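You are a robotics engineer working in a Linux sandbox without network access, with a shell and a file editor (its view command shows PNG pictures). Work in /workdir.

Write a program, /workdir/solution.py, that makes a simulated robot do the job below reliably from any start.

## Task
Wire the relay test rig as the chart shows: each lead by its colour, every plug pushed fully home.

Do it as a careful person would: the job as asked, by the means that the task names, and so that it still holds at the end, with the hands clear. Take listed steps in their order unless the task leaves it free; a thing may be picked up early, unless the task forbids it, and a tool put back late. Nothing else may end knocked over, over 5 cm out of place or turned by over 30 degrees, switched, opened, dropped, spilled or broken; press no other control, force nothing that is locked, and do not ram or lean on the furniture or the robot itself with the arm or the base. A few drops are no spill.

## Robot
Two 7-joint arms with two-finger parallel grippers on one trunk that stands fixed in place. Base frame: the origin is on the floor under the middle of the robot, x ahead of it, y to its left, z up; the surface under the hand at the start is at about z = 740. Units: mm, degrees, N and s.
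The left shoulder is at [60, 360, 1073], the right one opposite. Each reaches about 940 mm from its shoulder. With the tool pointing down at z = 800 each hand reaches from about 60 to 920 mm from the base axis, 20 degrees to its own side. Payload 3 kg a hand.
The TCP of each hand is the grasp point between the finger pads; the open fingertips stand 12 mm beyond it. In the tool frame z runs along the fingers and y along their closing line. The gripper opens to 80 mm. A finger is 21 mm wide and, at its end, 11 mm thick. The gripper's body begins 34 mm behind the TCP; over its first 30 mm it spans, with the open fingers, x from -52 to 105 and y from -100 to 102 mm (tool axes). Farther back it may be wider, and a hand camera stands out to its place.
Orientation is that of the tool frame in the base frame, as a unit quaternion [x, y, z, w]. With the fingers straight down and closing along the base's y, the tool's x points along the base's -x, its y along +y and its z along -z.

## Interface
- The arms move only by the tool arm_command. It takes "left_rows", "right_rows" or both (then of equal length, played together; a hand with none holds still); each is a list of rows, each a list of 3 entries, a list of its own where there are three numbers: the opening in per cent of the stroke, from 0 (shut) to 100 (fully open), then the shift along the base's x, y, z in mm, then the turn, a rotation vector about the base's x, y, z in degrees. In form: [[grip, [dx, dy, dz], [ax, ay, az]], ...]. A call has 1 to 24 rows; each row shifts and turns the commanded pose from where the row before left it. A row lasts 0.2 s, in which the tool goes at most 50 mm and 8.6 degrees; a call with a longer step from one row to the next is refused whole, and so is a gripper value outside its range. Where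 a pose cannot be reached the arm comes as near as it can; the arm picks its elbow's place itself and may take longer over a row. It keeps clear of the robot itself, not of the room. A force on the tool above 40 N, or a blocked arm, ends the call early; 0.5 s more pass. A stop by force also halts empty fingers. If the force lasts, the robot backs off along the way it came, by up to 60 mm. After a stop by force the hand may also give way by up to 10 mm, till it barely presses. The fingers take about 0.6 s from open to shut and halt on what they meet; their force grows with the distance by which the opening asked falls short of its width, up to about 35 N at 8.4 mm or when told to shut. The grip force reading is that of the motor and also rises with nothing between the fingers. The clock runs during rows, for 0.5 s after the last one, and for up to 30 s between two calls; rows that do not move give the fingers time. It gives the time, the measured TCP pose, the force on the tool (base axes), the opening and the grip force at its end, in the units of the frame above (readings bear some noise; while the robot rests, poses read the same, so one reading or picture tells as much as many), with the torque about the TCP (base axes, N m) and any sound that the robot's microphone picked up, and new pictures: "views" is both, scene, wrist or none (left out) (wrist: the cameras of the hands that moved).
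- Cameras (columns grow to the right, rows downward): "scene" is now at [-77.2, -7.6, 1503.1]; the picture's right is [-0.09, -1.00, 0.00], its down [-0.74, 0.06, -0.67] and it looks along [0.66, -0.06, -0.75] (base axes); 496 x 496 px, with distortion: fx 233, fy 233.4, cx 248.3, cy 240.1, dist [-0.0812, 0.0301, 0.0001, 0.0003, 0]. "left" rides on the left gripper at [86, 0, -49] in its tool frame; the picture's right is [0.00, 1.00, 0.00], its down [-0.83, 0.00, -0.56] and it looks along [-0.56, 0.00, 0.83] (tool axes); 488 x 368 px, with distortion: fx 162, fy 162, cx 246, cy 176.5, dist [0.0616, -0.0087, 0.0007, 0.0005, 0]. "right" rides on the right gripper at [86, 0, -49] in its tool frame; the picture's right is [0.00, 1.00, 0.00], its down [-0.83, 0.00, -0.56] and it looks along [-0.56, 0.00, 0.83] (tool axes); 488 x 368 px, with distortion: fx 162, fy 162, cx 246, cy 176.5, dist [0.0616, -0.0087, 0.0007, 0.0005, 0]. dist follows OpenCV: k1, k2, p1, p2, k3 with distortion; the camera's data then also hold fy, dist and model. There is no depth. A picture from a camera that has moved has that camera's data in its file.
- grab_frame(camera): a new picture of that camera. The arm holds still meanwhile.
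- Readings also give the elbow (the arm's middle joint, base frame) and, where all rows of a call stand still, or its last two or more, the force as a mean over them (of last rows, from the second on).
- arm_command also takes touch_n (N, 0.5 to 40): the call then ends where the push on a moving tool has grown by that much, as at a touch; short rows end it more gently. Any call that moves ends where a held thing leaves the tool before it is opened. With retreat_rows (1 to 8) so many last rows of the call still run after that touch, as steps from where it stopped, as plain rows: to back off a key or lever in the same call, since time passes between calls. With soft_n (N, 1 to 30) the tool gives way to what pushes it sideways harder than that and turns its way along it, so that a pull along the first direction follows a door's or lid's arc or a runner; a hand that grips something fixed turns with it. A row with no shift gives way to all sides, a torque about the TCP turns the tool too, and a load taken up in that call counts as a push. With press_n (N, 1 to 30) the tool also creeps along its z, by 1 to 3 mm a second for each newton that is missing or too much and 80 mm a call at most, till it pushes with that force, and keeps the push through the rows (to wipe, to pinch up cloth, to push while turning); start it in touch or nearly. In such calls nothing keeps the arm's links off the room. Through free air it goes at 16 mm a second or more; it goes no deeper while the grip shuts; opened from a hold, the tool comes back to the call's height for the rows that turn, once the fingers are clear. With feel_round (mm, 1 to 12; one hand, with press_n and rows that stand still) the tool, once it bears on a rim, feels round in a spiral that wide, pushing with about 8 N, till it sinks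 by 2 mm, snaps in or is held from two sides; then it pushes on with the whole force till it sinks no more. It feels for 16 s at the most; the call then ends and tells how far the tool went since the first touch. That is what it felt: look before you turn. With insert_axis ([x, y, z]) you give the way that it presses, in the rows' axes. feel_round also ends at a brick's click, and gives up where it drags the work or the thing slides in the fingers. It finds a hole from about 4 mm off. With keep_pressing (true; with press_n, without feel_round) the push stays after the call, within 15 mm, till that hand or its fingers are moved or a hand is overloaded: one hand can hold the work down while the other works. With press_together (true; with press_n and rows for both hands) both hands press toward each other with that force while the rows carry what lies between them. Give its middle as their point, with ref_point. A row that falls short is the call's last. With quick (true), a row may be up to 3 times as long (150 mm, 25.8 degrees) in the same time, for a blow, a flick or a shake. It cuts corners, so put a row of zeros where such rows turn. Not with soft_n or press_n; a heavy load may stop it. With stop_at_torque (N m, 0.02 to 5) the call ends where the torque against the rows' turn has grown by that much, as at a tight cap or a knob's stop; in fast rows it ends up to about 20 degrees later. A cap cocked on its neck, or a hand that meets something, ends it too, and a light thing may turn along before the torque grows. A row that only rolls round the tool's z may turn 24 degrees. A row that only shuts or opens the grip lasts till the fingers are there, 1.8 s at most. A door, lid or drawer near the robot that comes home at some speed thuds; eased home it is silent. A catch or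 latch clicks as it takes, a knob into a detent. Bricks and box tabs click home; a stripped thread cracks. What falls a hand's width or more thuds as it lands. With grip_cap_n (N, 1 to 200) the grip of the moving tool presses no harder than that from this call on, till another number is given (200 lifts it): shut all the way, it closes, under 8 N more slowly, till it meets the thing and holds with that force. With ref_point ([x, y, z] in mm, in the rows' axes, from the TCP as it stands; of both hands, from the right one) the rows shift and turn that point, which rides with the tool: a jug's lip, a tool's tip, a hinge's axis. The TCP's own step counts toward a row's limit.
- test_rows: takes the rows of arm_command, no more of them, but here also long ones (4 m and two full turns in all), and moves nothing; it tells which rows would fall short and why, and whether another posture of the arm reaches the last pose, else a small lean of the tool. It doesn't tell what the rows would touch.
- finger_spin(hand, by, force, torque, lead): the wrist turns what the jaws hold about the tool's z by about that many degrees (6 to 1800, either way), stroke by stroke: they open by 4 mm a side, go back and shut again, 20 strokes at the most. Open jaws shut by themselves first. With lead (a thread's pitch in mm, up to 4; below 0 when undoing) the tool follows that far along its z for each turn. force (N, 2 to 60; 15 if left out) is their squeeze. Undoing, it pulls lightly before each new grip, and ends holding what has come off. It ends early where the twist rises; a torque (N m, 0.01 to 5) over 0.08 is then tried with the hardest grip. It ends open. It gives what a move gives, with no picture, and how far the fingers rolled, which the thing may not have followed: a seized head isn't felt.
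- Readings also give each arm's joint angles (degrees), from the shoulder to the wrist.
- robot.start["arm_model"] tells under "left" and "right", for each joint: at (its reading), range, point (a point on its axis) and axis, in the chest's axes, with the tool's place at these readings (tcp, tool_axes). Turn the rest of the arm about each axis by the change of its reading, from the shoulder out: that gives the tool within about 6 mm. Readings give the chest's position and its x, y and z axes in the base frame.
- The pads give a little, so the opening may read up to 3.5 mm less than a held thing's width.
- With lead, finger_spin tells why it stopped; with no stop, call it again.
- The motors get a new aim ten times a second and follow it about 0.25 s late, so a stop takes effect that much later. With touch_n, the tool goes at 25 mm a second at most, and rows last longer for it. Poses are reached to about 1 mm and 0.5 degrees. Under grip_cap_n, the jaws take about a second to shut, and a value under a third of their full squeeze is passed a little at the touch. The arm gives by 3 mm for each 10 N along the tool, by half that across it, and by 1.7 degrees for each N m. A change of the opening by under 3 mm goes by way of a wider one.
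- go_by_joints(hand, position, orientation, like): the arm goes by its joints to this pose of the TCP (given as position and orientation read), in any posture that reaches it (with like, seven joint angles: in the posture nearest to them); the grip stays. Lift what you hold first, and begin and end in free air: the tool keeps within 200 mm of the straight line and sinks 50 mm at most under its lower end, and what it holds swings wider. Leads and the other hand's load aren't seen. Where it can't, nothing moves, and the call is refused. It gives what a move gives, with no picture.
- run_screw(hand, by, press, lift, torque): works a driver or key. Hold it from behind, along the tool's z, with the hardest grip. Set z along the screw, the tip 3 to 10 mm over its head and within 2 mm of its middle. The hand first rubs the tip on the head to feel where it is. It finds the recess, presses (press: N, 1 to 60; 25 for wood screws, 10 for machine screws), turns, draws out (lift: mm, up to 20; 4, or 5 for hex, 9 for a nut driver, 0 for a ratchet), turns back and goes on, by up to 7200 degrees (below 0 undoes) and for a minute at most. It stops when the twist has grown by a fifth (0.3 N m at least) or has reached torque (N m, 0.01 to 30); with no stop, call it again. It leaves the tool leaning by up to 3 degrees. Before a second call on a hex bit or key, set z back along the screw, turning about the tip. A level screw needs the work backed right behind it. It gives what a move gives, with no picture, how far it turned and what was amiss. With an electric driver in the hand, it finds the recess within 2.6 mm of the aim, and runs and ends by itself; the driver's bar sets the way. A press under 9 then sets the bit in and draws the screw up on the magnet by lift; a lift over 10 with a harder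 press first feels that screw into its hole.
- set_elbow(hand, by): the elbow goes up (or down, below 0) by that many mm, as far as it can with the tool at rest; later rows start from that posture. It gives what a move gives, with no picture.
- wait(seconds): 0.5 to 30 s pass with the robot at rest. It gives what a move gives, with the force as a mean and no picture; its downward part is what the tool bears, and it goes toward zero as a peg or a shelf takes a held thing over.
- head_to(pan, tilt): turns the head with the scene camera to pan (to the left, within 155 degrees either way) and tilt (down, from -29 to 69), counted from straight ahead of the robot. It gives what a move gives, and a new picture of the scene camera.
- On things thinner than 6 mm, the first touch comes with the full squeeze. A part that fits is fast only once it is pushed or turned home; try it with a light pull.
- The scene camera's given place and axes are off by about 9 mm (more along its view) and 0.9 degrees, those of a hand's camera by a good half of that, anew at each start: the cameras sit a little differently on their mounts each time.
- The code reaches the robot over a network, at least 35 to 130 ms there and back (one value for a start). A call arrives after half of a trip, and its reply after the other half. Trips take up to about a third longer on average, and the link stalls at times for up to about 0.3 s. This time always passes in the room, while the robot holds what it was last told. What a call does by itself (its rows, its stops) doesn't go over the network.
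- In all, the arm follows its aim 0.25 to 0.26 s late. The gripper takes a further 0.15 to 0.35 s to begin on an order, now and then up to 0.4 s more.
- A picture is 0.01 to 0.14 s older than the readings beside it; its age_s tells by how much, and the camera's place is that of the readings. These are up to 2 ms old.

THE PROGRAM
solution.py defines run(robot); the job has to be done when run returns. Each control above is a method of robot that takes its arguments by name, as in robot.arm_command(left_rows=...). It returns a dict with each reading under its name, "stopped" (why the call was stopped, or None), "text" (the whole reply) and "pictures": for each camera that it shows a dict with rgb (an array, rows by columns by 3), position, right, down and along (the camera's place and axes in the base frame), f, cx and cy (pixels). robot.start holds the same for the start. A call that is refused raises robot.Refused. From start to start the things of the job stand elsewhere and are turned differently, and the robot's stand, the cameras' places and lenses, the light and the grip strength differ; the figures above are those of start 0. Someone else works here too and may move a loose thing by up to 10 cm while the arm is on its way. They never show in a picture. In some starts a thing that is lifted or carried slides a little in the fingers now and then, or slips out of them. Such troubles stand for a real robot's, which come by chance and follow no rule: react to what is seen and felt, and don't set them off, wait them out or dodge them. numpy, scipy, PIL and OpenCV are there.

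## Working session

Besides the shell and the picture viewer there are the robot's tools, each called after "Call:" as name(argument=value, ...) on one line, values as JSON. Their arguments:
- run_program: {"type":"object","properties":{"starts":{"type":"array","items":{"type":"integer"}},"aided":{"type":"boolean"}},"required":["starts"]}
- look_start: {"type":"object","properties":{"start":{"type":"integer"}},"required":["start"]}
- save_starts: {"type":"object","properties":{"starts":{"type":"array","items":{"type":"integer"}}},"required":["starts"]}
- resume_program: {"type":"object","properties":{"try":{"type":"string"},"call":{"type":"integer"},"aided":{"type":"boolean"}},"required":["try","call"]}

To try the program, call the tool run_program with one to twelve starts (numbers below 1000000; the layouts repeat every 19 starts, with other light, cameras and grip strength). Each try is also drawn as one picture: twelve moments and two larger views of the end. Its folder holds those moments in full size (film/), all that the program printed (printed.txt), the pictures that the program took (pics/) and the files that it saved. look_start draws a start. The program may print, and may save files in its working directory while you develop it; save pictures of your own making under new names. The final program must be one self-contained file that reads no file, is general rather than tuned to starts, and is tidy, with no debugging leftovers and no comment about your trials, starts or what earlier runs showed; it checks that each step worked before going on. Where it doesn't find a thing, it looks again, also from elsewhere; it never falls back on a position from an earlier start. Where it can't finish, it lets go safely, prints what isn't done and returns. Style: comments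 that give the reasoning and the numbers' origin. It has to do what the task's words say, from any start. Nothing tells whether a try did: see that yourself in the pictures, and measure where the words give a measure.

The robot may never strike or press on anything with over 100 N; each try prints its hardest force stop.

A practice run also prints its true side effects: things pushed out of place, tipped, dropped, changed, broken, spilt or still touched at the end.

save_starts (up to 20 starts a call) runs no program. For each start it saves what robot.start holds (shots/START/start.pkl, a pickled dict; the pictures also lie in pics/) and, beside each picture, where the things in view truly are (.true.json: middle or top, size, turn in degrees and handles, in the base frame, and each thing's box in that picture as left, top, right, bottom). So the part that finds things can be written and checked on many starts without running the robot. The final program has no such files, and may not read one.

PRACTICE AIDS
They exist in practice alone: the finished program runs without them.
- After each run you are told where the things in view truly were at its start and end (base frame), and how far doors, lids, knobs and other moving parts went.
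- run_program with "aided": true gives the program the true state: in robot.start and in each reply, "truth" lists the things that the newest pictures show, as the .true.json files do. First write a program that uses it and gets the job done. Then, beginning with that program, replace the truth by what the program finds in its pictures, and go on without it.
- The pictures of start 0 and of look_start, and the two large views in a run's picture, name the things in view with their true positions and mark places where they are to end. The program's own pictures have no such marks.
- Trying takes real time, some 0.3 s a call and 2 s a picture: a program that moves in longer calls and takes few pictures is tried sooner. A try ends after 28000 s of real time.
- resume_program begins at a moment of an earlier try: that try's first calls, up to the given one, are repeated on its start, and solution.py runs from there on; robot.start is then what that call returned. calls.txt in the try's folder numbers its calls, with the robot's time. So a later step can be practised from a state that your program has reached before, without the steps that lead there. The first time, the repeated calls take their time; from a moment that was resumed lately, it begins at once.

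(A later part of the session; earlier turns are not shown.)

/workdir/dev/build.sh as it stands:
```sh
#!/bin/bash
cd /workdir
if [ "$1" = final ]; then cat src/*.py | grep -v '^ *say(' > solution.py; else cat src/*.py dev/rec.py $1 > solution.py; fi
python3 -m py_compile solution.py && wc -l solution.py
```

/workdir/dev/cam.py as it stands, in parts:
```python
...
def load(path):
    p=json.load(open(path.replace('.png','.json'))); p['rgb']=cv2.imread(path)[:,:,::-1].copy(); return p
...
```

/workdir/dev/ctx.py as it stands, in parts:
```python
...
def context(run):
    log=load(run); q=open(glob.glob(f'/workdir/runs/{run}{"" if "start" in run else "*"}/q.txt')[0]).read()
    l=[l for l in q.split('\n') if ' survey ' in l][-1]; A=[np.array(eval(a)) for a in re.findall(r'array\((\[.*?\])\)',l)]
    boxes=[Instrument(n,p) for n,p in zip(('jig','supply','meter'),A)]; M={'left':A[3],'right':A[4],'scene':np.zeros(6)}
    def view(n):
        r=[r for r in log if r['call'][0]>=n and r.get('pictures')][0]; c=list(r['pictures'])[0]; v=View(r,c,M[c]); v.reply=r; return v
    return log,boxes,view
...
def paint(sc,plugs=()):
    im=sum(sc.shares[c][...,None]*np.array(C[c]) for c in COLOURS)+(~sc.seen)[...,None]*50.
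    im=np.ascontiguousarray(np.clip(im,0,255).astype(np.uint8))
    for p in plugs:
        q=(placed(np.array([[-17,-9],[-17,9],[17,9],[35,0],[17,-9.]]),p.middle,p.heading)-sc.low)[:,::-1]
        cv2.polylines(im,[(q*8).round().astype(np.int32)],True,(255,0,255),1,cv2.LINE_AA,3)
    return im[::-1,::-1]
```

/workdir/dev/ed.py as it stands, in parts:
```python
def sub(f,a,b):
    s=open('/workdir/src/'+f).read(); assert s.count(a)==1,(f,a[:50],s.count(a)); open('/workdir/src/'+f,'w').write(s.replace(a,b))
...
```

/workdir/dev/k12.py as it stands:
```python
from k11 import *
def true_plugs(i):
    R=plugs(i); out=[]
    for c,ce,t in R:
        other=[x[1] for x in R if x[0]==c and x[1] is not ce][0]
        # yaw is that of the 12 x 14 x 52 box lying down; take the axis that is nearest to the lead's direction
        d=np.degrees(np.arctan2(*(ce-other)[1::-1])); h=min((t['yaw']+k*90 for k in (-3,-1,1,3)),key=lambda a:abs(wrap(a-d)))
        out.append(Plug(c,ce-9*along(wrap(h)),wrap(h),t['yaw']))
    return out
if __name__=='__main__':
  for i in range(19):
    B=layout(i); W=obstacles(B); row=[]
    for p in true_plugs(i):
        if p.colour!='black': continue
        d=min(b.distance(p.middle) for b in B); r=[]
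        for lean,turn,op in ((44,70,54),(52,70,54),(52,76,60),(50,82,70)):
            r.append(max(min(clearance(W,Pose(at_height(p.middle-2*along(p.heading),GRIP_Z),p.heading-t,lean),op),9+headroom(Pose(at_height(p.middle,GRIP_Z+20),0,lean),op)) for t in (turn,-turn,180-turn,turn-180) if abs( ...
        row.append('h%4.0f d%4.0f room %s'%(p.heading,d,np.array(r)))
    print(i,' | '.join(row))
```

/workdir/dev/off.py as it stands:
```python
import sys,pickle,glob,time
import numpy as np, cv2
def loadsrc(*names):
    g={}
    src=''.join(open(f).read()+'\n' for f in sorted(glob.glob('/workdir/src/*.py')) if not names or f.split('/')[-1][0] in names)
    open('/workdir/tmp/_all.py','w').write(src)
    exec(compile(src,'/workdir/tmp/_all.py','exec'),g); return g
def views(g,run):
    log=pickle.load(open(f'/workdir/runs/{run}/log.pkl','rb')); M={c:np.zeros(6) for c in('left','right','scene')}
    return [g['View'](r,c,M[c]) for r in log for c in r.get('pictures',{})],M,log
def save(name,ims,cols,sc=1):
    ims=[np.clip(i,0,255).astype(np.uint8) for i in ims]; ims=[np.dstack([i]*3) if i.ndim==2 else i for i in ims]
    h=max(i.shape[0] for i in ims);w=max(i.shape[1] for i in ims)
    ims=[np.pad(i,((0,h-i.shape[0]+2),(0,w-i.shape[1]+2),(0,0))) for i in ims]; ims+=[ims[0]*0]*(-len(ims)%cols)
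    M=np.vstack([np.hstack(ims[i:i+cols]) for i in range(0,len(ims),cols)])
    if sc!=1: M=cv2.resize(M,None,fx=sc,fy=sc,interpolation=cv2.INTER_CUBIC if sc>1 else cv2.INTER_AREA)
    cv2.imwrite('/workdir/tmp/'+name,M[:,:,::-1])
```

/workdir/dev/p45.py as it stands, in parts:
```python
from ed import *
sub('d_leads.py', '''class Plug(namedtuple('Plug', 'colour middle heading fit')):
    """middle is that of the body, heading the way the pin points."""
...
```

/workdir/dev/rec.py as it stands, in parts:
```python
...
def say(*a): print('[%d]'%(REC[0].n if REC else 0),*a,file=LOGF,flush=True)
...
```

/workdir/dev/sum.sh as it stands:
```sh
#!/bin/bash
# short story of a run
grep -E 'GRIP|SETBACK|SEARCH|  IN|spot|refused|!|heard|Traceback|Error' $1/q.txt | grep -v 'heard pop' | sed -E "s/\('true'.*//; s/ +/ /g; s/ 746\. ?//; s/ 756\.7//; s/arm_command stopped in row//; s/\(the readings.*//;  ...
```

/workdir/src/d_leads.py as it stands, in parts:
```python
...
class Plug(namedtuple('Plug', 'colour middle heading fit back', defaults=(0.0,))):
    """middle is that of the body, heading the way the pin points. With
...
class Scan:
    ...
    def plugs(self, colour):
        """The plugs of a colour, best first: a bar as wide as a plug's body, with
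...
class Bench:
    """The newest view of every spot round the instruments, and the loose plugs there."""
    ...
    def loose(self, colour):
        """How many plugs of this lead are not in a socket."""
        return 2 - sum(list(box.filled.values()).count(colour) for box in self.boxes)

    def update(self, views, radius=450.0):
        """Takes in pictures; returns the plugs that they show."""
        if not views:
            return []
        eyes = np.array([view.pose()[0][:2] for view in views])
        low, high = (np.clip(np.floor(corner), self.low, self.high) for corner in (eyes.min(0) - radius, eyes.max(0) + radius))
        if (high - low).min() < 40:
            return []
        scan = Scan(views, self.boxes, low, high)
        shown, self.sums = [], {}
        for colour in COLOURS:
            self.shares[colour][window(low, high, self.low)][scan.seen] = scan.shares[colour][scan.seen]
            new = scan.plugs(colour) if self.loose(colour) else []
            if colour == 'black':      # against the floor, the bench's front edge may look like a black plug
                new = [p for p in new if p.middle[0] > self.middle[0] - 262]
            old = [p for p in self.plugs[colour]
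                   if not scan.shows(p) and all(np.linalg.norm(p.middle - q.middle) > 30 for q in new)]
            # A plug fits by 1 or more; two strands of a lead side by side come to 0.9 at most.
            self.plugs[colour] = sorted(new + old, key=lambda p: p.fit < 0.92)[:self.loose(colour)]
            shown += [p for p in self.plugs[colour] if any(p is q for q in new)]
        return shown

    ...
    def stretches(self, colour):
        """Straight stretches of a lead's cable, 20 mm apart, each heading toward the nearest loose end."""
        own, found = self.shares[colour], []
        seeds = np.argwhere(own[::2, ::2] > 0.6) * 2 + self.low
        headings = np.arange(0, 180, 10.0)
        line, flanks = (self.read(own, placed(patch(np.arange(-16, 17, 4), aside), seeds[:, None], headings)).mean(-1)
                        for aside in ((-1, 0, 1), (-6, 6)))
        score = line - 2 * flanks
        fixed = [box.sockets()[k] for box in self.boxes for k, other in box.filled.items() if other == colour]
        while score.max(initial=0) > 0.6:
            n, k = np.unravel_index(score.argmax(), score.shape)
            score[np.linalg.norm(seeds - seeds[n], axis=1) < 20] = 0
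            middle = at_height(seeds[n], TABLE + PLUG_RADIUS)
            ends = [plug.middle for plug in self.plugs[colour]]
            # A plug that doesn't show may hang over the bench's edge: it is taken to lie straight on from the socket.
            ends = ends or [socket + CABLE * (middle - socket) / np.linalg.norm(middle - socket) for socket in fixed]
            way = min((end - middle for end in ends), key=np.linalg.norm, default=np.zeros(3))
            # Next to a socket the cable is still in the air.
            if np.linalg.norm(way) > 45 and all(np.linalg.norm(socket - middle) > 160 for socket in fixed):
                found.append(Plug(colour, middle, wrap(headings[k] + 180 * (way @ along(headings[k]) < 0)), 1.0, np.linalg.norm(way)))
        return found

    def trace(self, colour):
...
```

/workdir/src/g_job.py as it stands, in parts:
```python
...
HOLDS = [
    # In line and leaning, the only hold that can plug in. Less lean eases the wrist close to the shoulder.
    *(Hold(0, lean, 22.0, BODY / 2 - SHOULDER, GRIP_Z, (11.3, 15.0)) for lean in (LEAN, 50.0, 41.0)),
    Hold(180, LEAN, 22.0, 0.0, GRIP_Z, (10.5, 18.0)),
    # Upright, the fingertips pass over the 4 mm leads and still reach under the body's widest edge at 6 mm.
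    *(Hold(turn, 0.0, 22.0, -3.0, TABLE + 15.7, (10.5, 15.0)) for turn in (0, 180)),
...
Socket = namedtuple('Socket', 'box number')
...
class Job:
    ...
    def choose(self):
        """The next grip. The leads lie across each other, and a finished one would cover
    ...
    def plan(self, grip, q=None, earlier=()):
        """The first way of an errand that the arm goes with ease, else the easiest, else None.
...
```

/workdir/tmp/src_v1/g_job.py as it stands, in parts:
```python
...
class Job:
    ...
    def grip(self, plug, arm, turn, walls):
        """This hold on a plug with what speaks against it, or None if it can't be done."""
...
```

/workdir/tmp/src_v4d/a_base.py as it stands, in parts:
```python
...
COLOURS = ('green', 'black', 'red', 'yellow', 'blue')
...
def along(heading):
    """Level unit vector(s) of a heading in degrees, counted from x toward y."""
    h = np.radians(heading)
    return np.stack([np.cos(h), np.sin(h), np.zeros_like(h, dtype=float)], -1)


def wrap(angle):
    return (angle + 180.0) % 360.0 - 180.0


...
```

```bash
cd /workdir && dev/sum.sh runs/035_start279 90; cat dev/t13.py | head -40; cat dev/pic.py
```

```text
[60] stow red [483 242] 93 L 0 44 jig 1
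[114] stow yellow [ 625 -228] -88 R 0 44 jig 4
[169] fetch green [ 580 -303] -94 L -70 44 jig 0
[209] stow green [ 551 -220] -80 L 0 44 jig 0
[262] stow blue [542 -99] -102 R 0 44 jig 5
[317] fetch black [ 700 -197] -85 L -70 50 jig 2 SB
[340] plug green [490 187] -159 L 0 41 jig 0 IN True 
[395] plug green [528 325] 60 L 0 44 supply 0 IN True 
[428] plug blue [ 548 -476] -123 R 0 41 jig 5 IN True 
[485] plug blue [ 531 -423] -56 R 0 44 meter 1 IN True 
[515] fetch black [ 474 -633] -179 R -70 44 jig 2 SB
[531] plug red [544 451] 143 L 0 44 jig 1 IN True 
[588] plug red [543 350] 65 L 0 44 supply 2 IN True 
[618] plug yellow [ 559 -524] -133 R 0 44 jig 4 IN True 
[672] plug yellow [ 536 -402] -63 R 0 44 meter 2 IN True 
[704] SEARCH {'black': 2}
[735] SEARCH {'black': 2}
[767] SEARCH {'black': 2}
[822] SEARCH {'black': 2}
[854] SEARCH {'black': 2}
[886] SEARCH {'black': 2}
[940] SEARCH {'black': 2}
from k12 import *
import time
class FakeRobot:
    def __init__(s,st): s.start=st
LOG=[]
g['say']=lambda *a: LOG.append(a)
t=time.time(); job=Job(FakeRobot(st)); print('init',time.time()-t)
def setup(i):
    B=layout(i); job.boxes=B; job.bench=Bench(B); named={b.name:b for b in B}; job.stowed={}; job.setbacks=[]
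    for c in COLOURS: job.bench.shares[c][:]=0
    for a in job.arms: a.chain.boxes=B; a.fence=job.bench.middle[0]+40
    job.wiring={c:[Socket(named[n],k) for n,k in e] for c,e in {'green': [('supply', 0), ('jig', 0)], 'black': [('supply', 1), ('jig', 2)], 'red': [('supply', 2), ('jig', 1)], 'yellow': [('jig', 4), ('meter', 2)], 'blue': [('jig', 5), ('meter', 1)]}.items()}
def attempt(p,errand,holds):
    arm=job.arms[job.side(p.colour)<0]; G=[x for h in holds for x in job.grips(p,arm,h,obstacles(job.boxes)) if x.errand==errand]
    if not G: return 'nogrip',None,None
    x=min(G,key=lambda x:x.cost); w=job.plan(x); return ('%s'%LOG[-1][3]).replace('.','').replace('  ',' '),w,x
if __name__=='__main__':
  for i in map(int,sys.argv[1:]):
    setup(i); m=job.bench.middle; t=time.time(); far={}; out=[]
    job.due=[]
    for k,c in enumerate(('red','blue','green','yellow','black')):
        s=job.side(c); p=Plug(c,at_height(m+(-210+25*k,s*(150+40*k)),746),s*(75+k*8.),1.2)
        txt,w,x=attempt(p,'stow',[HOLDS[0 if k%2 else 3]]); 
        if w: job.stowed[c]=job.free_lane(c); far[c]=Plug(c,at_height(w[-1].point+12*along(w[-1].heading),746),w[-1].heading,1.2)
        out.append(txt+('x%d h%d'%(w[-1].point[0]-m[0],w[-1].heading) if w else '!!'))
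    print(i,m,'stow',*out); out=[]; job.due=COLOURS
    for c in ('black','yellow','green','blue','red'):
        if c not in far: continue
        txt,w,x=attempt(far[c],'plug',HOLDS[:2]); out.append(c[:3]+txt+('' if w else '!!'))
        if not x: continue
        L=job.landing(x); x.socket.box.filled[x.socket.number]=c
        for h in (55,90):
            txt,w,y=attempt(Plug(c,at_height(L,746),h*job.side(c)*1.,1.2),'plug',HOLDS[:2]); out.append(txt+('' if w else '!!'))
        so=job.empty(c)[0]; so.box.filled[so.number]=c
    print('    ',*out,'%.0fs'%(time.time()-t))
# pic.py run scale cols [crop] n1 n2 ... : pictures at (or first after) my call numbers
import sys,pickle,glob,numpy as np,cv2
from off import save
def load(run): return pickle.load(open(glob.glob(f'/workdir/runs/{run}{"" if "start" in run else "*"}/log.pkl')[0],'rb'))
if __name__=='__main__':
    log=load(sys.argv[1]); sc=float(sys.argv[2]); cols=int(sys.argv[3]); a=sys.argv[4:]; crop=a[0]=='crop'; a=a[crop:]; ims=[]
    for n in a:
        r=[r for r in log if r['call'][0]>=int(n) and r.get('pictures')][0]
        for c,p in r['pictures'].items():
            im=np.array(p['rgb']); im=im[140:340,150:340] if crop else im; im=np.ascontiguousarray(im)
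            cv2.putText(im,'%d %s'%(r['call'][0],c[0]),(3,12),0,0.45,(255,0,0),1); ims.append(im)
    save('a.png',ims,cols,sc)
```

```bash
cd /workdir/dev && cat off.py | head -30; cat > t44.py <<'EOF'
from ctx import *
import time
run=sys.argv[1]; a,b=int(sys.argv[2]),int(sys.argv[3])
log,boxes,view=context(run)
st=pickle.load(open(glob.glob('/workdir/shots/*/start.pkl')[0],'rb'))
class FR: start=st
job=Job(FR()); job.boxes=boxes; job.bench=Bench(boxes); named={b.name:b for b in boxes}
for arm in job.arms: arm.chain.boxes=boxes; arm.fence=job.bench.middle[0]+40
job.wiring={c:[Socket(named[n],k) for n,k in e] for c,e in {'green': [('supply', 0), ('jig', 0)], 'black': [('supply', 1), ('jig', 2)], 'red': [('supply', 2), ('jig', 1)], 'yellow': [('jig', 4), ('meter', 2)], 'blue': [('jig', 5), ('meter', 1)]}.items()}
for c in sys.argv[4:]:
    for s in job.wiring[c]: s.box.filled[s.number]=c
ns=[r['call'][0] for r in log if a<=r['call'][0]<=b and r.get('pictures')]
print(ns)
for n in ns: job.bench.update([view(n)])
print({c:[(p.middle,round(p.heading),round(p.fit,2)) for p in job.bench.plugs[c]] for c in COLOURS})
for c in COLOURS:
    t=time.time(); S=job.bench.stretches(c); print(c,len(S),'%.2fs'%(time.time()-t))
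t=time.time(); grip,plan=job.choose(); print('%.1fs'%(time.time()-t), grip and (grip.plug,grip.hold,grip.errand,grip.cost,plan.way[-1]))
job.bench.seen=np.ones(job.bench.shares['red'].shape,bool)
im=paint(job.bench,[p for c in COLOURS if job.bench.loose(c) for p in job.bench.stretches(c)])
cv2.imwrite('../tmp/a.png',im[...,::-1])
EOF
python3 t44.py 035_start279 700 770 green blue red yellow
```

```text
import sys,pickle,glob,time
import numpy as np, cv2
def loadsrc(*names):
    g={}
    src=''.join(open(f).read()+'\n' for f in sorted(glob.glob('/workdir/src/*.py')) if not names or f.split('/')[-1][0] in names)
    open('/workdir/tmp/_all.py','w').write(src)
    exec(compile(src,'/workdir/tmp/_all.py','exec'),g); return g
def views(g,run):
    log=pickle.load(open(f'/workdir/runs/{run}/log.pkl','rb')); M={c:np.zeros(6) for c in('left','right','scene')}
    return [g['View'](r,c,M[c]) for r in log for c in r.get('pictures',{})],M,log
def save(name,ims,cols,sc=1):
    ims=[np.clip(i,0,255).astype(np.uint8) for i in ims]; ims=[np.dstack([i]*3) if i.ndim==2 else i for i in ims]
    h=max(i.shape[0] for i in ims);w=max(i.shape[1] for i in ims)
    ims=[np.pad(i,((0,h-i.shape[0]+2),(0,w-i.shape[1]+2),(0,0))) for i in ims]; ims+=[ims[0]*0]*(-len(ims)%cols)
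    M=np.vstack([np.hstack(ims[i:i+cols]) for i in range(0,len(ims),cols)])
    if sc!=1: M=cv2.resize(M,None,fx=sc,fy=sc,interpolation=cv2.INTER_CUBIC if sc>1 else cv2.INTER_AREA)
    cv2.imwrite('/workdir/tmp/'+name,M[:,:,::-1])
[704, 710, 713, 716, 719, 726, 729, 732, 735, 742, 745, 748, 751, 758, 761, 764, 767]
{'green': [], 'black': [(array([667.74, 256.45, 746.  ]), 94, 1.2), (array([ 700.53, -197.17,  746.  ]), -86, 1.19)], 'red': [], 'yellow': [], 'blue': []}
green 4 0.05s
black 25 0.26s
red 6 0.05s
yellow 8 0.04s
blue 5 0.04s
  hidden {'bla<gre': 7.9, 'bla<red': 19.4, 'bla<yel': 7.9, 'bla<blu': 9.6}
  ranked [] wait []
  ranked [('bla', 585, 'l', 0, 0, 'f', 5.9, 37.9), ('bla', 585, 'l', 180, 0, 'f', 5.9, 37.9), ('bla', 585, 'l', 0, 0, 'f', 5.9, 37.9), ('bla', 585, 'l', 180, 0, 'f', 5.9, 37.9), ('bla', 585, 'l', 0, 0, 'f', 5.9, 37.9), ('bla', 585, 'l', 180, 0, 'f', 5.9, 37.9), ('bla', 585, 'l', 0, 0, 'f', 5.9, 37.9)] wait []
  way fetch black left [10.] (array([674.47, 431.63, 751.  ]), 225.0, 0.0)
1.4s (Plug(colour='black', middle=array([672., 585., 746.]), heading=-180.0, fit=1.0, back=328.57964609314126), Hold(turn=0, lean=0.0, opening=22.0, offset=0.0, z=751.0, widths=(0.8, 9.0)), 'fetch', 5.852463254754655, Pose(point=array([674.47, 431.63, 751.  ]), heading=225.0, lean=0.0, roll=0.0))
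```

View /workdir/tmp/a.png

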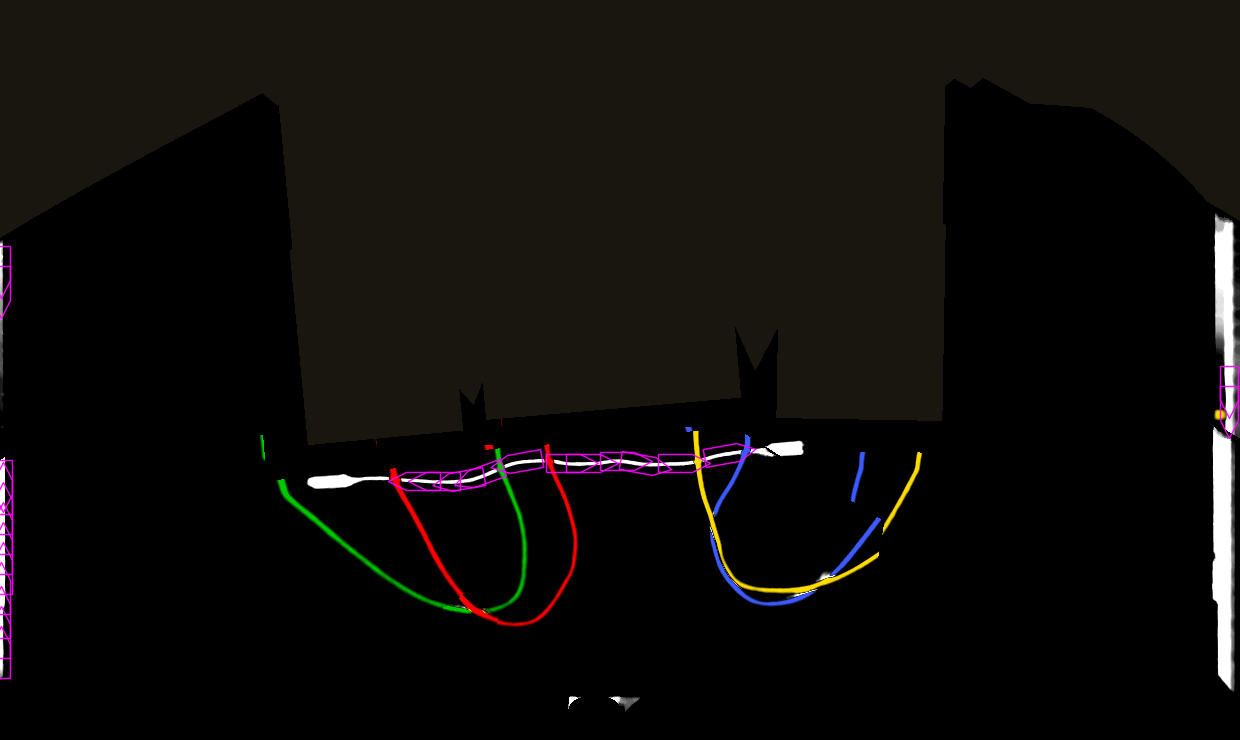

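```bash
cd /workdir/dev && cat > p46.py <<'EOF'
from ed import *
f='d_leads.py'
sub(f,"""            new = scan.plugs(colour) if self.loose(colour) else []
            if colour == 'black':      # against the floor, the bench's front edge may look like a black plug
                new = [p for p in new if p.middle[0] > self.middle[0] - 262]
""","""            new = [p for p in scan.plugs(colour) if self.credible(p)] if self.loose(colour) else []
""")
sub(f,"""    def update(self, views, radius=450.0):""","""    def credible(self, plug):
        \"\"\"Against the floor, the bench's edges may look like a black lead.\"\"\"
        ahead, aside = plug.middle[:2] - self.middle
        return plug.colour != 'black' or (ahead > -262 and abs(aside) < 580)

    def update(self, views, radius=450.0):""")
sub(f,"""                found.append(Plug(colour, middle, wrap(headings[k] + 180 * (way @ along(headings[k]) < 0)), 1.0, np.linalg.norm(way)))
        return found
""","""                heading = wrap(headings[k] + 180 * (way @ along(headings[k]) < 0))
                found.append(Plug(colour, middle, heading, 1.0, np.linalg.norm(way)))
        return [stretch for stretch in found if self.credible(stretch)]
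""")
EOF
cat ed.py; python3 p46.py && python3 t44.py 035_start279 700 770 green blue red yellow | cut -c1-300; python3 t44.py 035_start279 290 339 | cut -c1-400
```

```text
def sub(f,a,b):
    s=open('/workdir/src/'+f).read(); assert s.count(a)==1,(f,a[:50],s.count(a)); open('/workdir/src/'+f,'w').write(s.replace(a,b))
def between(f,a,b,new):
    s=open('/workdir/src/'+f).read(); assert s.count(a)==1,(f,a); i=s.index(a); j=s.index(b,i); open('/workdir/src/'+f,'w').write(s[:i]+new+s[j:])
[704, 710, 713, 716, 719, 726, 729, 732, 735, 742, 745, 748, 751, 758, 761, 764, 767]
{'green': [], 'black': [(array([667.74, 256.45, 746.  ]), 94, 1.2), (array([ 700.53, -197.17,  746.  ]), -86, 1.19)], 'red': [], 'yellow': [], 'blue': []}
green 4 0.06s
black 11 0.29s
red 6 0.06s
yellow 8 0.05s
blue 5 0.05s
  hidden {'bla<gre': 7.9, 'bla<red': 19.4, 'bla<yel': 7.9, 'bla<blu': 9.6}
  ranked [] wait []
0.8s None
[304, 307, 311, 314, 317, 327, 328, 331, 334, 337]
{'green': [(array([489.47, 187.37, 746.  ]), -160, 1.21), (array([871.28, 427.31, 746.  ]), 42, 1.22)], 'black': [(array([ 700.43, -197.2 ,  746.  ]), -86, 1.16), (array([667.29, 255.11, 746.  ]), 95, 0.91)], 'red': [(array([543.21, 451.15, 746.  ]), 145, 1.19)], 'yellow': [(array([ 557.44, -527.33,  746.  ]), -129, 1.24), (array([ 924.65, -573.48,  746.  ]), -45, 1.19)], 'blue': [(array([ 547.84,
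green 15 0.08s
black 15 0.41s
red 15 0.07s
yellow 13 0.08s
blue 15 0.07s
  hidden {'bla<gre': 7.9, 'yel<blu': 9.6}
  ranked [('blu', -478, 'r', 0, 41, 's', 0.2, 10.2), ('blu', -478, 'r', 0, 0, 's', 0.2, 10.2), ('blu', -478, 'r', 0, 44, 's', 0.3, 10.3), ('gre', 187, 'l', 0, 0, 's', 0.3, 10.3), ('gre', 187, 'l', 0, 41, 's', 0.4, 10.4), ('blu', -478, 'r', 180, 44, 'f', 1.3, 11.3), ('blu', -478, 'r', 0, 41, 'f', 1.4, 11.4)] wait []
  way stow blue right [8.85] (array([ 890.47, -565.87,  756.7 ]), -35, 44.0)
2.2s (Plug(colour='blue', middle=array([ 547.84, -478.12,  746.  ]), heading=-123.22624895149885, fit=1.2294513, back=0.0), Hold(turn=0, lean=41.0, opening=22.0, offset=-12.0, z=756.7, widths=(11.3, 15.0)), 'stow', 0.25, Pose(point=array([ 890.47, -565.87,  756.7 ]), heading=-35, lean=44.0, roll=0.0))
```

```bash
cd /workdir && cat > dev/e19.py <<'EOF'

_choose=Job.choose; CNT=[0]; ALL=list(HOLDS)
def choose(self):
    CNT[0]+=1
    HOLDS[:]=[] if CNT[0] in (1,3,4) or (sum(len(b.filled) for b in self.boxes)==1 and CNT[-1]!=-1) else ALL[:6]
    if not HOLDS and sum(len(b.filled) for b in self.boxes)==1: CNT.append(-1)
    r=_choose(self)
    if r[0] is None: HOLDS[:]=ALL; say('NOCABLE'); r=_choose(self)
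    HOLDS[:]=ALL
    return r
Job.choose=choose
_wire=Job.wire
_empty=Job.handle
class Enough(Exception): pass
def handle(self,grip,plan):
    if sum(len(b.filled) for b in self.boxes)>=2: raise Enough
    return _empty(self,grip,plan)
Job.handle=handle
EOF
dev/build.sh dev/e19.py
```

```text
1910 solution.py
```

Call:
run_program(starts=[279,256,263], aided=true)

```text
start 279: the program ran to its end; ended at 114 s after 60 calls; force stops 0; side effects: none; picture: runs/036_start279/film.png
truly, at the start (base frame, mm): red test lead middle [496.0, 14.0, 742.0]; red banana plug middle [484.0, 251.0, 746.0], turned -152.0 degrees; red banana plug middle [508.0, -222.0, 746.0], turned 36.0 degrees; blue test lead middle [589.0, 124.0, 742.0]; blue banana plug middle [639.0, 355.0, 746.0], turned -18.0 degrees; blue banana plug middle [541.0, -109.0, 746.0], turned 10.0 degrees; green test lead middle [596.0, -78.0, 742.0]; green banana plug middle [610.0, 159.0, 746.0], turned -14.0 degrees; green banana plug middle [580.0, -314.0, 746.0], turned 136.0 degrees; yellow test lead middle [621.0, 0.0, 742.0]; yellow banana plug middle [615.0, 237.0, 746.0], turned -144.0 degrees; yellow banana plug middle [627.0, -237.0, 746.0], turned 111.0 degrees; black test lead middle [683.0, 29.0, 742.0]; black banana plug middle [668.0, 266.0, 746.0], turned -17.0 degrees; black banana plug middle [702.0, -207.0, 746.0], turned 17.0 degrees; milliohm meter middle [828.0, -273.0, 802.0], turned -91.0 degrees
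truly, at the end (base frame, mm): red test lead middle [496.0, 14.0, 742.0]; red banana plug middle [484.0, 251.0, 746.0], turned -152.0 degrees; red banana plug middle [508.0, -222.0, 746.0], turned 36.0 degrees; blue test lead middle [589.0, 124.0, 742.0]; blue banana plug middle [541.0, -109.0, 746.0], turned 10.0 degrees; green test lead middle [596.0, -78.0, 742.0]; green banana plug middle [580.0, -314.0, 746.0], turned 136.0 degrees; yellow test lead middle [621.0, 0.0, 742.0]; yellow banana plug middle [627.0, -237.0, 746.0], turned 111.0 degrees; black test lead middle [683.0, 29.0, 742.0]; black banana plug middle [668.0, 266.0, 746.0], turned -17.0 degrees; black banana plug middle [702.0, -207.0, 746.0], turned 17.0 degrees; relay test jig middle [824.0, -18.0, 806.0], turned -85.0 degrees; wiring chart middle [1041.0, -10.0, 941.0], turned -90.0 degrees; milliohm meter middle [828.0, -273.0, 802.0], turned -91.0 degrees; bench supply middle [809.0, 212.0, 802.0], turned -85.0 degrees
CRASH

start 256: the program ran to its end; ended at 104 s after 48 calls; force stops 0; side effects: none; picture: runs/036_start256/film.png
truly, at the start (base frame, mm): red test lead middle [284.0, -67.0, 742.0]; red banana plug middle [289.0, 170.0, 746.0], turned -156.0 degrees; red banana plug middle [278.0, -304.0, 746.0], turned 32.0 degrees; blue test lead middle [337.0, -68.0, 742.0]; blue banana plug middle [356.0, 168.0, 746.0], turned -17.0 degrees; blue banana plug middle [319.0, -304.0, 746.0], turned 28.0 degrees; green test lead middle [444.0, -104.0, 742.0]; green banana plug middle [447.0, 133.0, 746.0], turned -106.0 degrees; green banana plug middle [436.0, -341.0, 746.0], turned 121.0 degrees; yellow test lead middle [404.0, 71.0, 742.0]; yellow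 banana plug middle [382.0, 307.0, 746.0], turned -148.0 degrees; yellow banana plug middle [425.0, -165.0, 746.0], turned 135.0 degrees; black test lead middle [467.0, 23.0, 742.0]; black banana plug middle [461.0, 260.0, 746.0], turned -19.0 degrees; black banana plug middle [474.0, -214.0, 746.0], turned 25.0 degrees; bench supply middle [614.0, 204.0, 802.0], turned -87.0 degrees
truly, at the end (base frame, mm): red test lead middle [284.0, -67.0, 742.0]; red banana plug middle [289.0, 170.0, 746.0], turned -156.0 degrees; red banana plug middle [278.0, -304.0, 746.0], turned 32.0 degrees; blue test lead middle [337.0, -68.0, 742.0]; blue banana plug middle [356.0, 168.0, 746.0], turned -17.0 degrees; blue banana plug middle [319.0, -304.0, 746.0], turned 28.0 degrees; green test lead middle [444.0, -104.0, 742.0]; green banana plug middle [447.0, 133.0, 746.0], turned -106.0 degrees; green banana plug middle [436.0, -341.0, 746.0], turned 121.0 degrees; yellow test lead middle [404.0, 71.0, 742.0]; yellow banana plug middle [382.0, 307.0, 746.0], turned -148.0 degrees; yellow banana plug middle [425.0, -165.0, 746.0], turned 135.0 degrees; black test lead middle [467.0, 23.0, 742.0]; black banana plug middle [461.0, 260.0, 746.0], turned -19.0 degrees; black banana plug middle [474.0, -214.0, 746.0], turned 25.0 degrees; relay test jig middle [599.0, -28.0, 806.0], turned -85.0 degrees
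CRASH

start 263: the program ran to its end; ended at 105 s after 48 calls; force stops 0; side effects: none; picture: runs/036_start263/film.png
truly, at the start (base frame, mm): red test lead middle [285.0, -118.0, 742.0]; red banana plug middle [296.0, 119.0, 746.0], turned -157.0 degrees; red banana plug middle [274.0, -355.0, 746.0], turned 31.0 degrees; blue test lead middle [328.0, 35.0, 742.0]; blue banana plug middle [322.0, 272.0, 746.0], turned -11.0 degrees; blue banana plug middle [336.0, -202.0, 746.0], turned 35.0 degrees; green test lead middle [402.0, -95.0, 742.0]; green banana plug middle [392.0, 142.0, 746.0], turned -146.0 degrees; green banana plug middle [411.0, -332.0, 746.0], turned 145.0 degrees; yellow test lead middle [434.0, 32.0, 742.0]; yellow banana plug middle [429.0, 268.0, 746.0], turned -152.0 degrees; yellow banana plug middle [440.0, -206.0, 746.0], turned 131.0 degrees; black test lead middle [462.0, -92.0, 742.0]; black banana plug middle [474.0, 145.0, 746.0], turned -23.0 degrees; black banana plug middle [452.0, -329.0, 746.0], turned 11.0 degrees; milliohm meter middle [625.0, -267.0, 802.0], turned -95.0 degrees
truly, at the end (base frame, mm): red test lead middle [285.0, -118.0, 742.0]; red banana plug middle [296.0, 119.0, 746.0], turned -157.0 degrees; red banana plug middle [274.0, -355.0, 746.0], turned 31.0 degrees; blue test lead middle [328.0, 35.0, 742.0]; blue banana plug middle [322.0, 272.0, 746.0], turned -11.0 degrees; blue banana plug middle [336.0, -202.0, 746.0], turned 35.0 degrees; green test lead middle [402.0, -95.0, 742.0]; green banana plug middle [392.0, 142.0, 746.0], turned -146.0 degrees; green banana plug middle [411.0, -332.0, 746.0], turned 145.0 degrees; yellow test lead middle [434.0,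 32.0, 742.0]; yellow banana plug middle [429.0, 268.0, 746.0], turned -152.0 degrees; yellow banana plug middle [440.0, -206.0, 746.0], turned 131.0 degrees; black test lead middle [462.0, -92.0, 742.0]; black banana plug middle [474.0, 145.0, 746.0], turned -23.0 degrees; black banana plug middle [452.0, -329.0, 746.0], turned 11.0 degrees; relay test jig middle [593.0, -17.0, 806.0], turned -84.0 degrees
CRASH
```

```bash
cd /workdir && tail -12 runs/036_start256/q.txt | cut -c1-200
```

```text
    r=_choose(self)
  File "solution.py", line 1419, in choose
    plan = rank < best[0] and self.plan(grip)
                              ~~~~~~~~~^^^^^^
  File "solution.py", line 1435, in plan
    for way, then, *_ in chained(earlier, islice(ways, 10)):
                         ~~~~~~~^^^^^^^^^^^^^^^^^^^^^^^^^^^
  File "solution.py", line 1550, in fetch_ways
    for hold, weight in ((HOLDS[0], 2.0), (grip.hold, 0.7)):
                          ~~~~~^^^
IndexError: list index out of range
```

```bash
cd /workdir && cat > dev/e19.py <<'EOF'

_choose=Job.choose; CNT=[0]; ONLY=[False]; _grips=Job.grips
Job.grips=lambda s,plug,arm,hold,walls: [] if (ONLY[0] and not plug.back) or (not plug.back and hold.turn%180) else _grips(s,plug,arm,hold,walls)
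def choose(self):
    CNT[0]+=1; n=sum(len(b.filled) for b in self.boxes)
    ONLY[0]=CNT[0] in (1,3,4) or (n==1 and CNT[-1]!=-1)
    if n==1: CNT.append(-1)
    r=_choose(self)
    ONLY[0]=False
    if r[0] is None: say('NOCABLE'); r=_choose(self)
    return r
Job.choose=choose
_handle=Job.handle
class Enough(Exception): pass
def handle(self,grip,plan):
    if sum(len(b.filled) for b in self.boxes)>=2: raise Enough
    return _handle(self,grip,plan)
Job.handle=handle
EOF
dev/build.sh dev/e19.py
```

```text
1910 solution.py
```

Call:
run_program(starts=[279,256,263], aided=true)

```text
start 279: the program ran to its end; ended at 827 s after 481 calls; force stops 0; side effects: none; picture: runs/037_start279/film.png
truly, at the start (base frame, mm): red test lead middle [496.0, 14.0, 742.0]; red banana plug middle [484.0, 251.0, 746.0], turned -152.0 degrees; red banana plug middle [508.0, -222.0, 746.0], turned 36.0 degrees; blue test lead middle [589.0, 124.0, 742.0]; blue banana plug middle [639.0, 355.0, 746.0], turned -18.0 degrees; blue banana plug middle [541.0, -109.0, 746.0], turned 10.0 degrees; green test lead middle [596.0, -78.0, 742.0]; green banana plug middle [610.0, 159.0, 746.0], turned -14.0 degrees; green banana plug middle [580.0, -314.0, 746.0], turned 136.0 degrees; yellow test lead middle [621.0, 0.0, 742.0]; yellow banana plug middle [615.0, 237.0, 746.0], turned -144.0 degrees; yellow banana plug middle [627.0, -237.0, 746.0], turned 111.0 degrees; black test lead middle [683.0, 29.0, 742.0]; black banana plug middle [668.0, 266.0, 746.0], turned -17.0 degrees; black banana plug middle [702.0, -207.0, 746.0], turned 17.0 degrees; milliohm meter middle [828.0, -273.0, 802.0], turned -91.0 degrees
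truly, at the end (base frame, mm): red test lead middle [734.0, 429.0, 743.0]; red banana plug middle [549.0, 506.0, 746.0], turned -142.0 degrees; blue test lead middle [730.0, -467.0, 743.0]; blue banana plug middle [541.0, -528.0, 746.0], turned 148.0 degrees; blue banana plug middle [910.0, -579.0, 747.0], turned -44.0 degrees; green test lead middle [743.0, 317.0, 747.0]; green banana plug middle [522.0, 285.0, 746.0], turned 78.0 degrees; yellow test lead middle [627.0, -198.0, 764.0]; yellow banana plug middle [724.0, -317.0, 792.0], turned -90.0 degrees; yellow banana plug middle [741.0, -86.0, 792.0], turned -85.0 degrees; black test lead middle [724.0, 311.0, 744.0]; black banana plug middle [560.0, 305.0, 746.0], turned 26.0 degrees; milliohm meter middle [828.0, -273.0, 802.0], turned -91.0 degrees; relay test jig middle [824.0, -18.0, 806.0], turned -85.0 degrees; yellow scrap tray middle [647.0, 940.0, 754.0], turned -90.0 degrees
CRASH

start 256: the program ran to its end; ended at 4029 s after 2351 calls; force stops 1, the hardest at 40 N; side effects: none; picture: runs/037_start256/film.png
truly, at the start (base frame, mm): red test lead middle [284.0, -67.0, 742.0]; red banana plug middle [289.0, 170.0, 746.0], turned -156.0 degrees; red banana plug middle [278.0, -304.0, 746.0], turned 32.0 degrees; blue test lead middle [337.0, -68.0, 742.0]; blue banana plug middle [356.0, 168.0, 746.0], turned -17.0 degrees; blue banana plug middle [319.0, -304.0, 746.0], turned 28.0 degrees; green test lead middle [444.0, -104.0, 742.0]; green banana plug middle [447.0, 133.0, 746.0], turned -106.0 degrees; green banana plug middle [436.0, -341.0, 746.0], turned 121.0 degrees; yellow test lead middle [404.0, 71.0, 742.0]; yellow banana plug middle [382.0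, 307.0, 746.0], turned -148.0 degrees; yellow banana plug middle [425.0, -165.0, 746.0], turned 135.0 degrees; black test lead middle [467.0, 23.0, 742.0]; black banana plug middle [461.0, 260.0, 746.0], turned -19.0 degrees; black banana plug middle [474.0, -214.0, 746.0], turned 25.0 degrees; bench supply middle [614.0, 204.0, 802.0], turned -87.0 degrees
truly, at the end (base frame, mm): red test lead middle [670.0, 465.0, 743.0]; red banana plug middle [434.0, 460.0, 746.0], turned -90.0 degrees; blue test lead middle [535.0, -513.0, 745.0]; blue banana plug middle [763.0, -549.0, 746.0], turned 58.0 degrees; blue banana plug middle [330.0, -587.0, 746.0], turned 144.0 degrees; green test lead middle [672.0, 471.0, 745.0]; green banana plug middle [437.0, 476.0, 746.0], turned -82.0 degrees; green banana plug middle [892.0, 483.0, 747.0], turned -49.0 degrees; yellow test lead middle [537.0, -500.0, 746.0]; yellow banana plug middle [768.0, -521.0, 746.0], turned -108.0 degrees; yellow banana plug middle [320.0, -563.0, 747.0], turned -51.0 degrees; black test lead middle [671.0, 414.0, 747.0]; black banana plug middle [437.0, 418.0, 746.0], turned -101.0 degrees; burnt probe block middle [767.0, 720.0, 758.0], turned -78.0 degrees
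Not done: green plug not home in supply EARTH; green plug not home in jig EARTH; black plug not home in supply MINUS; black plug not home in jig A2; red plug not home in supply PLUS; red plug not home in jig A1; yellow plug not home in jig COM; yellow plug not home in meter HI; blue plug not home in jig NO; blue plug not home in meter LO

start 263: the program ran to its end; ended at 1667 s after 1009 calls; force stops 0; side effects: red lead a on the floor; red lead b on the floor; picture: runs/037_start263/film.png
truly, at the start (base frame, mm): red test lead middle [285.0, -118.0, 742.0]; red banana plug middle [296.0, 119.0, 746.0], turned -157.0 degrees; red banana plug middle [274.0, -355.0, 746.0], turned 31.0 degrees; blue test lead middle [328.0, 35.0, 742.0]; blue banana plug middle [322.0, 272.0, 746.0], turned -11.0 degrees; blue banana plug middle [336.0, -202.0, 746.0], turned 35.0 degrees; green test lead middle [402.0, -95.0, 742.0]; green banana plug middle [392.0, 142.0, 746.0], turned -146.0 degrees; green banana plug middle [411.0, -332.0, 746.0], turned 145.0 degrees; yellow test lead middle [434.0, 32.0, 742.0]; yellow banana plug middle [429.0, 268.0, 746.0], turned -152.0 degrees; yellow banana plug middle [440.0, -206.0, 746.0], turned 131.0 degrees; black test lead middle [462.0, -92.0, 742.0]; black banana plug middle [474.0, 145.0, 746.0], turned -23.0 degrees; black banana plug middle [452.0, -329.0, 746.0], turned 11.0 degrees; milliohm meter middle [625.0, -267.0, 802.0], turned -95.0 degrees
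truly, at the end (base frame, mm): blue test lead middle [671.0, -522.0, 745.0]; blue banana plug middle [435.0, -528.0, 746.0], turned 98.0 degrees; green test lead middle [674.0, 471.0, 744.0]; green banana plug middle [437.0, 475.0, 746.0], turned -95.0 degrees; green banana plug middle [902.0, 516.0, 746.0], turned -58.0 degrees; yellow test lead middle [397.0, -193.0, 763.0]; yellow banana plug middle [512.0, -86.0, 792.0], turned 96.0 degrees; yellow banana plug middle [517.0, -302.0, 792.0], turned -94.0 degrees; black test lead middle [676.0, 433.0, 744.0]; black banana plug middle [451.0, 448.0, 747.0], turned -107.0 degrees; black banana plug middle [895.0, 485.0, 747.0], turned 30.0 degrees; milliohm meter middle [625.0, -267.0, 802.0], turned -95.0 degrees; relay test jig middle [593.0, -17.0, 806.0], turned -84.0 degrees; burnt probe block middle [767.0, 720.0, 758.0], turned -78.0 degrees
CRASH
```

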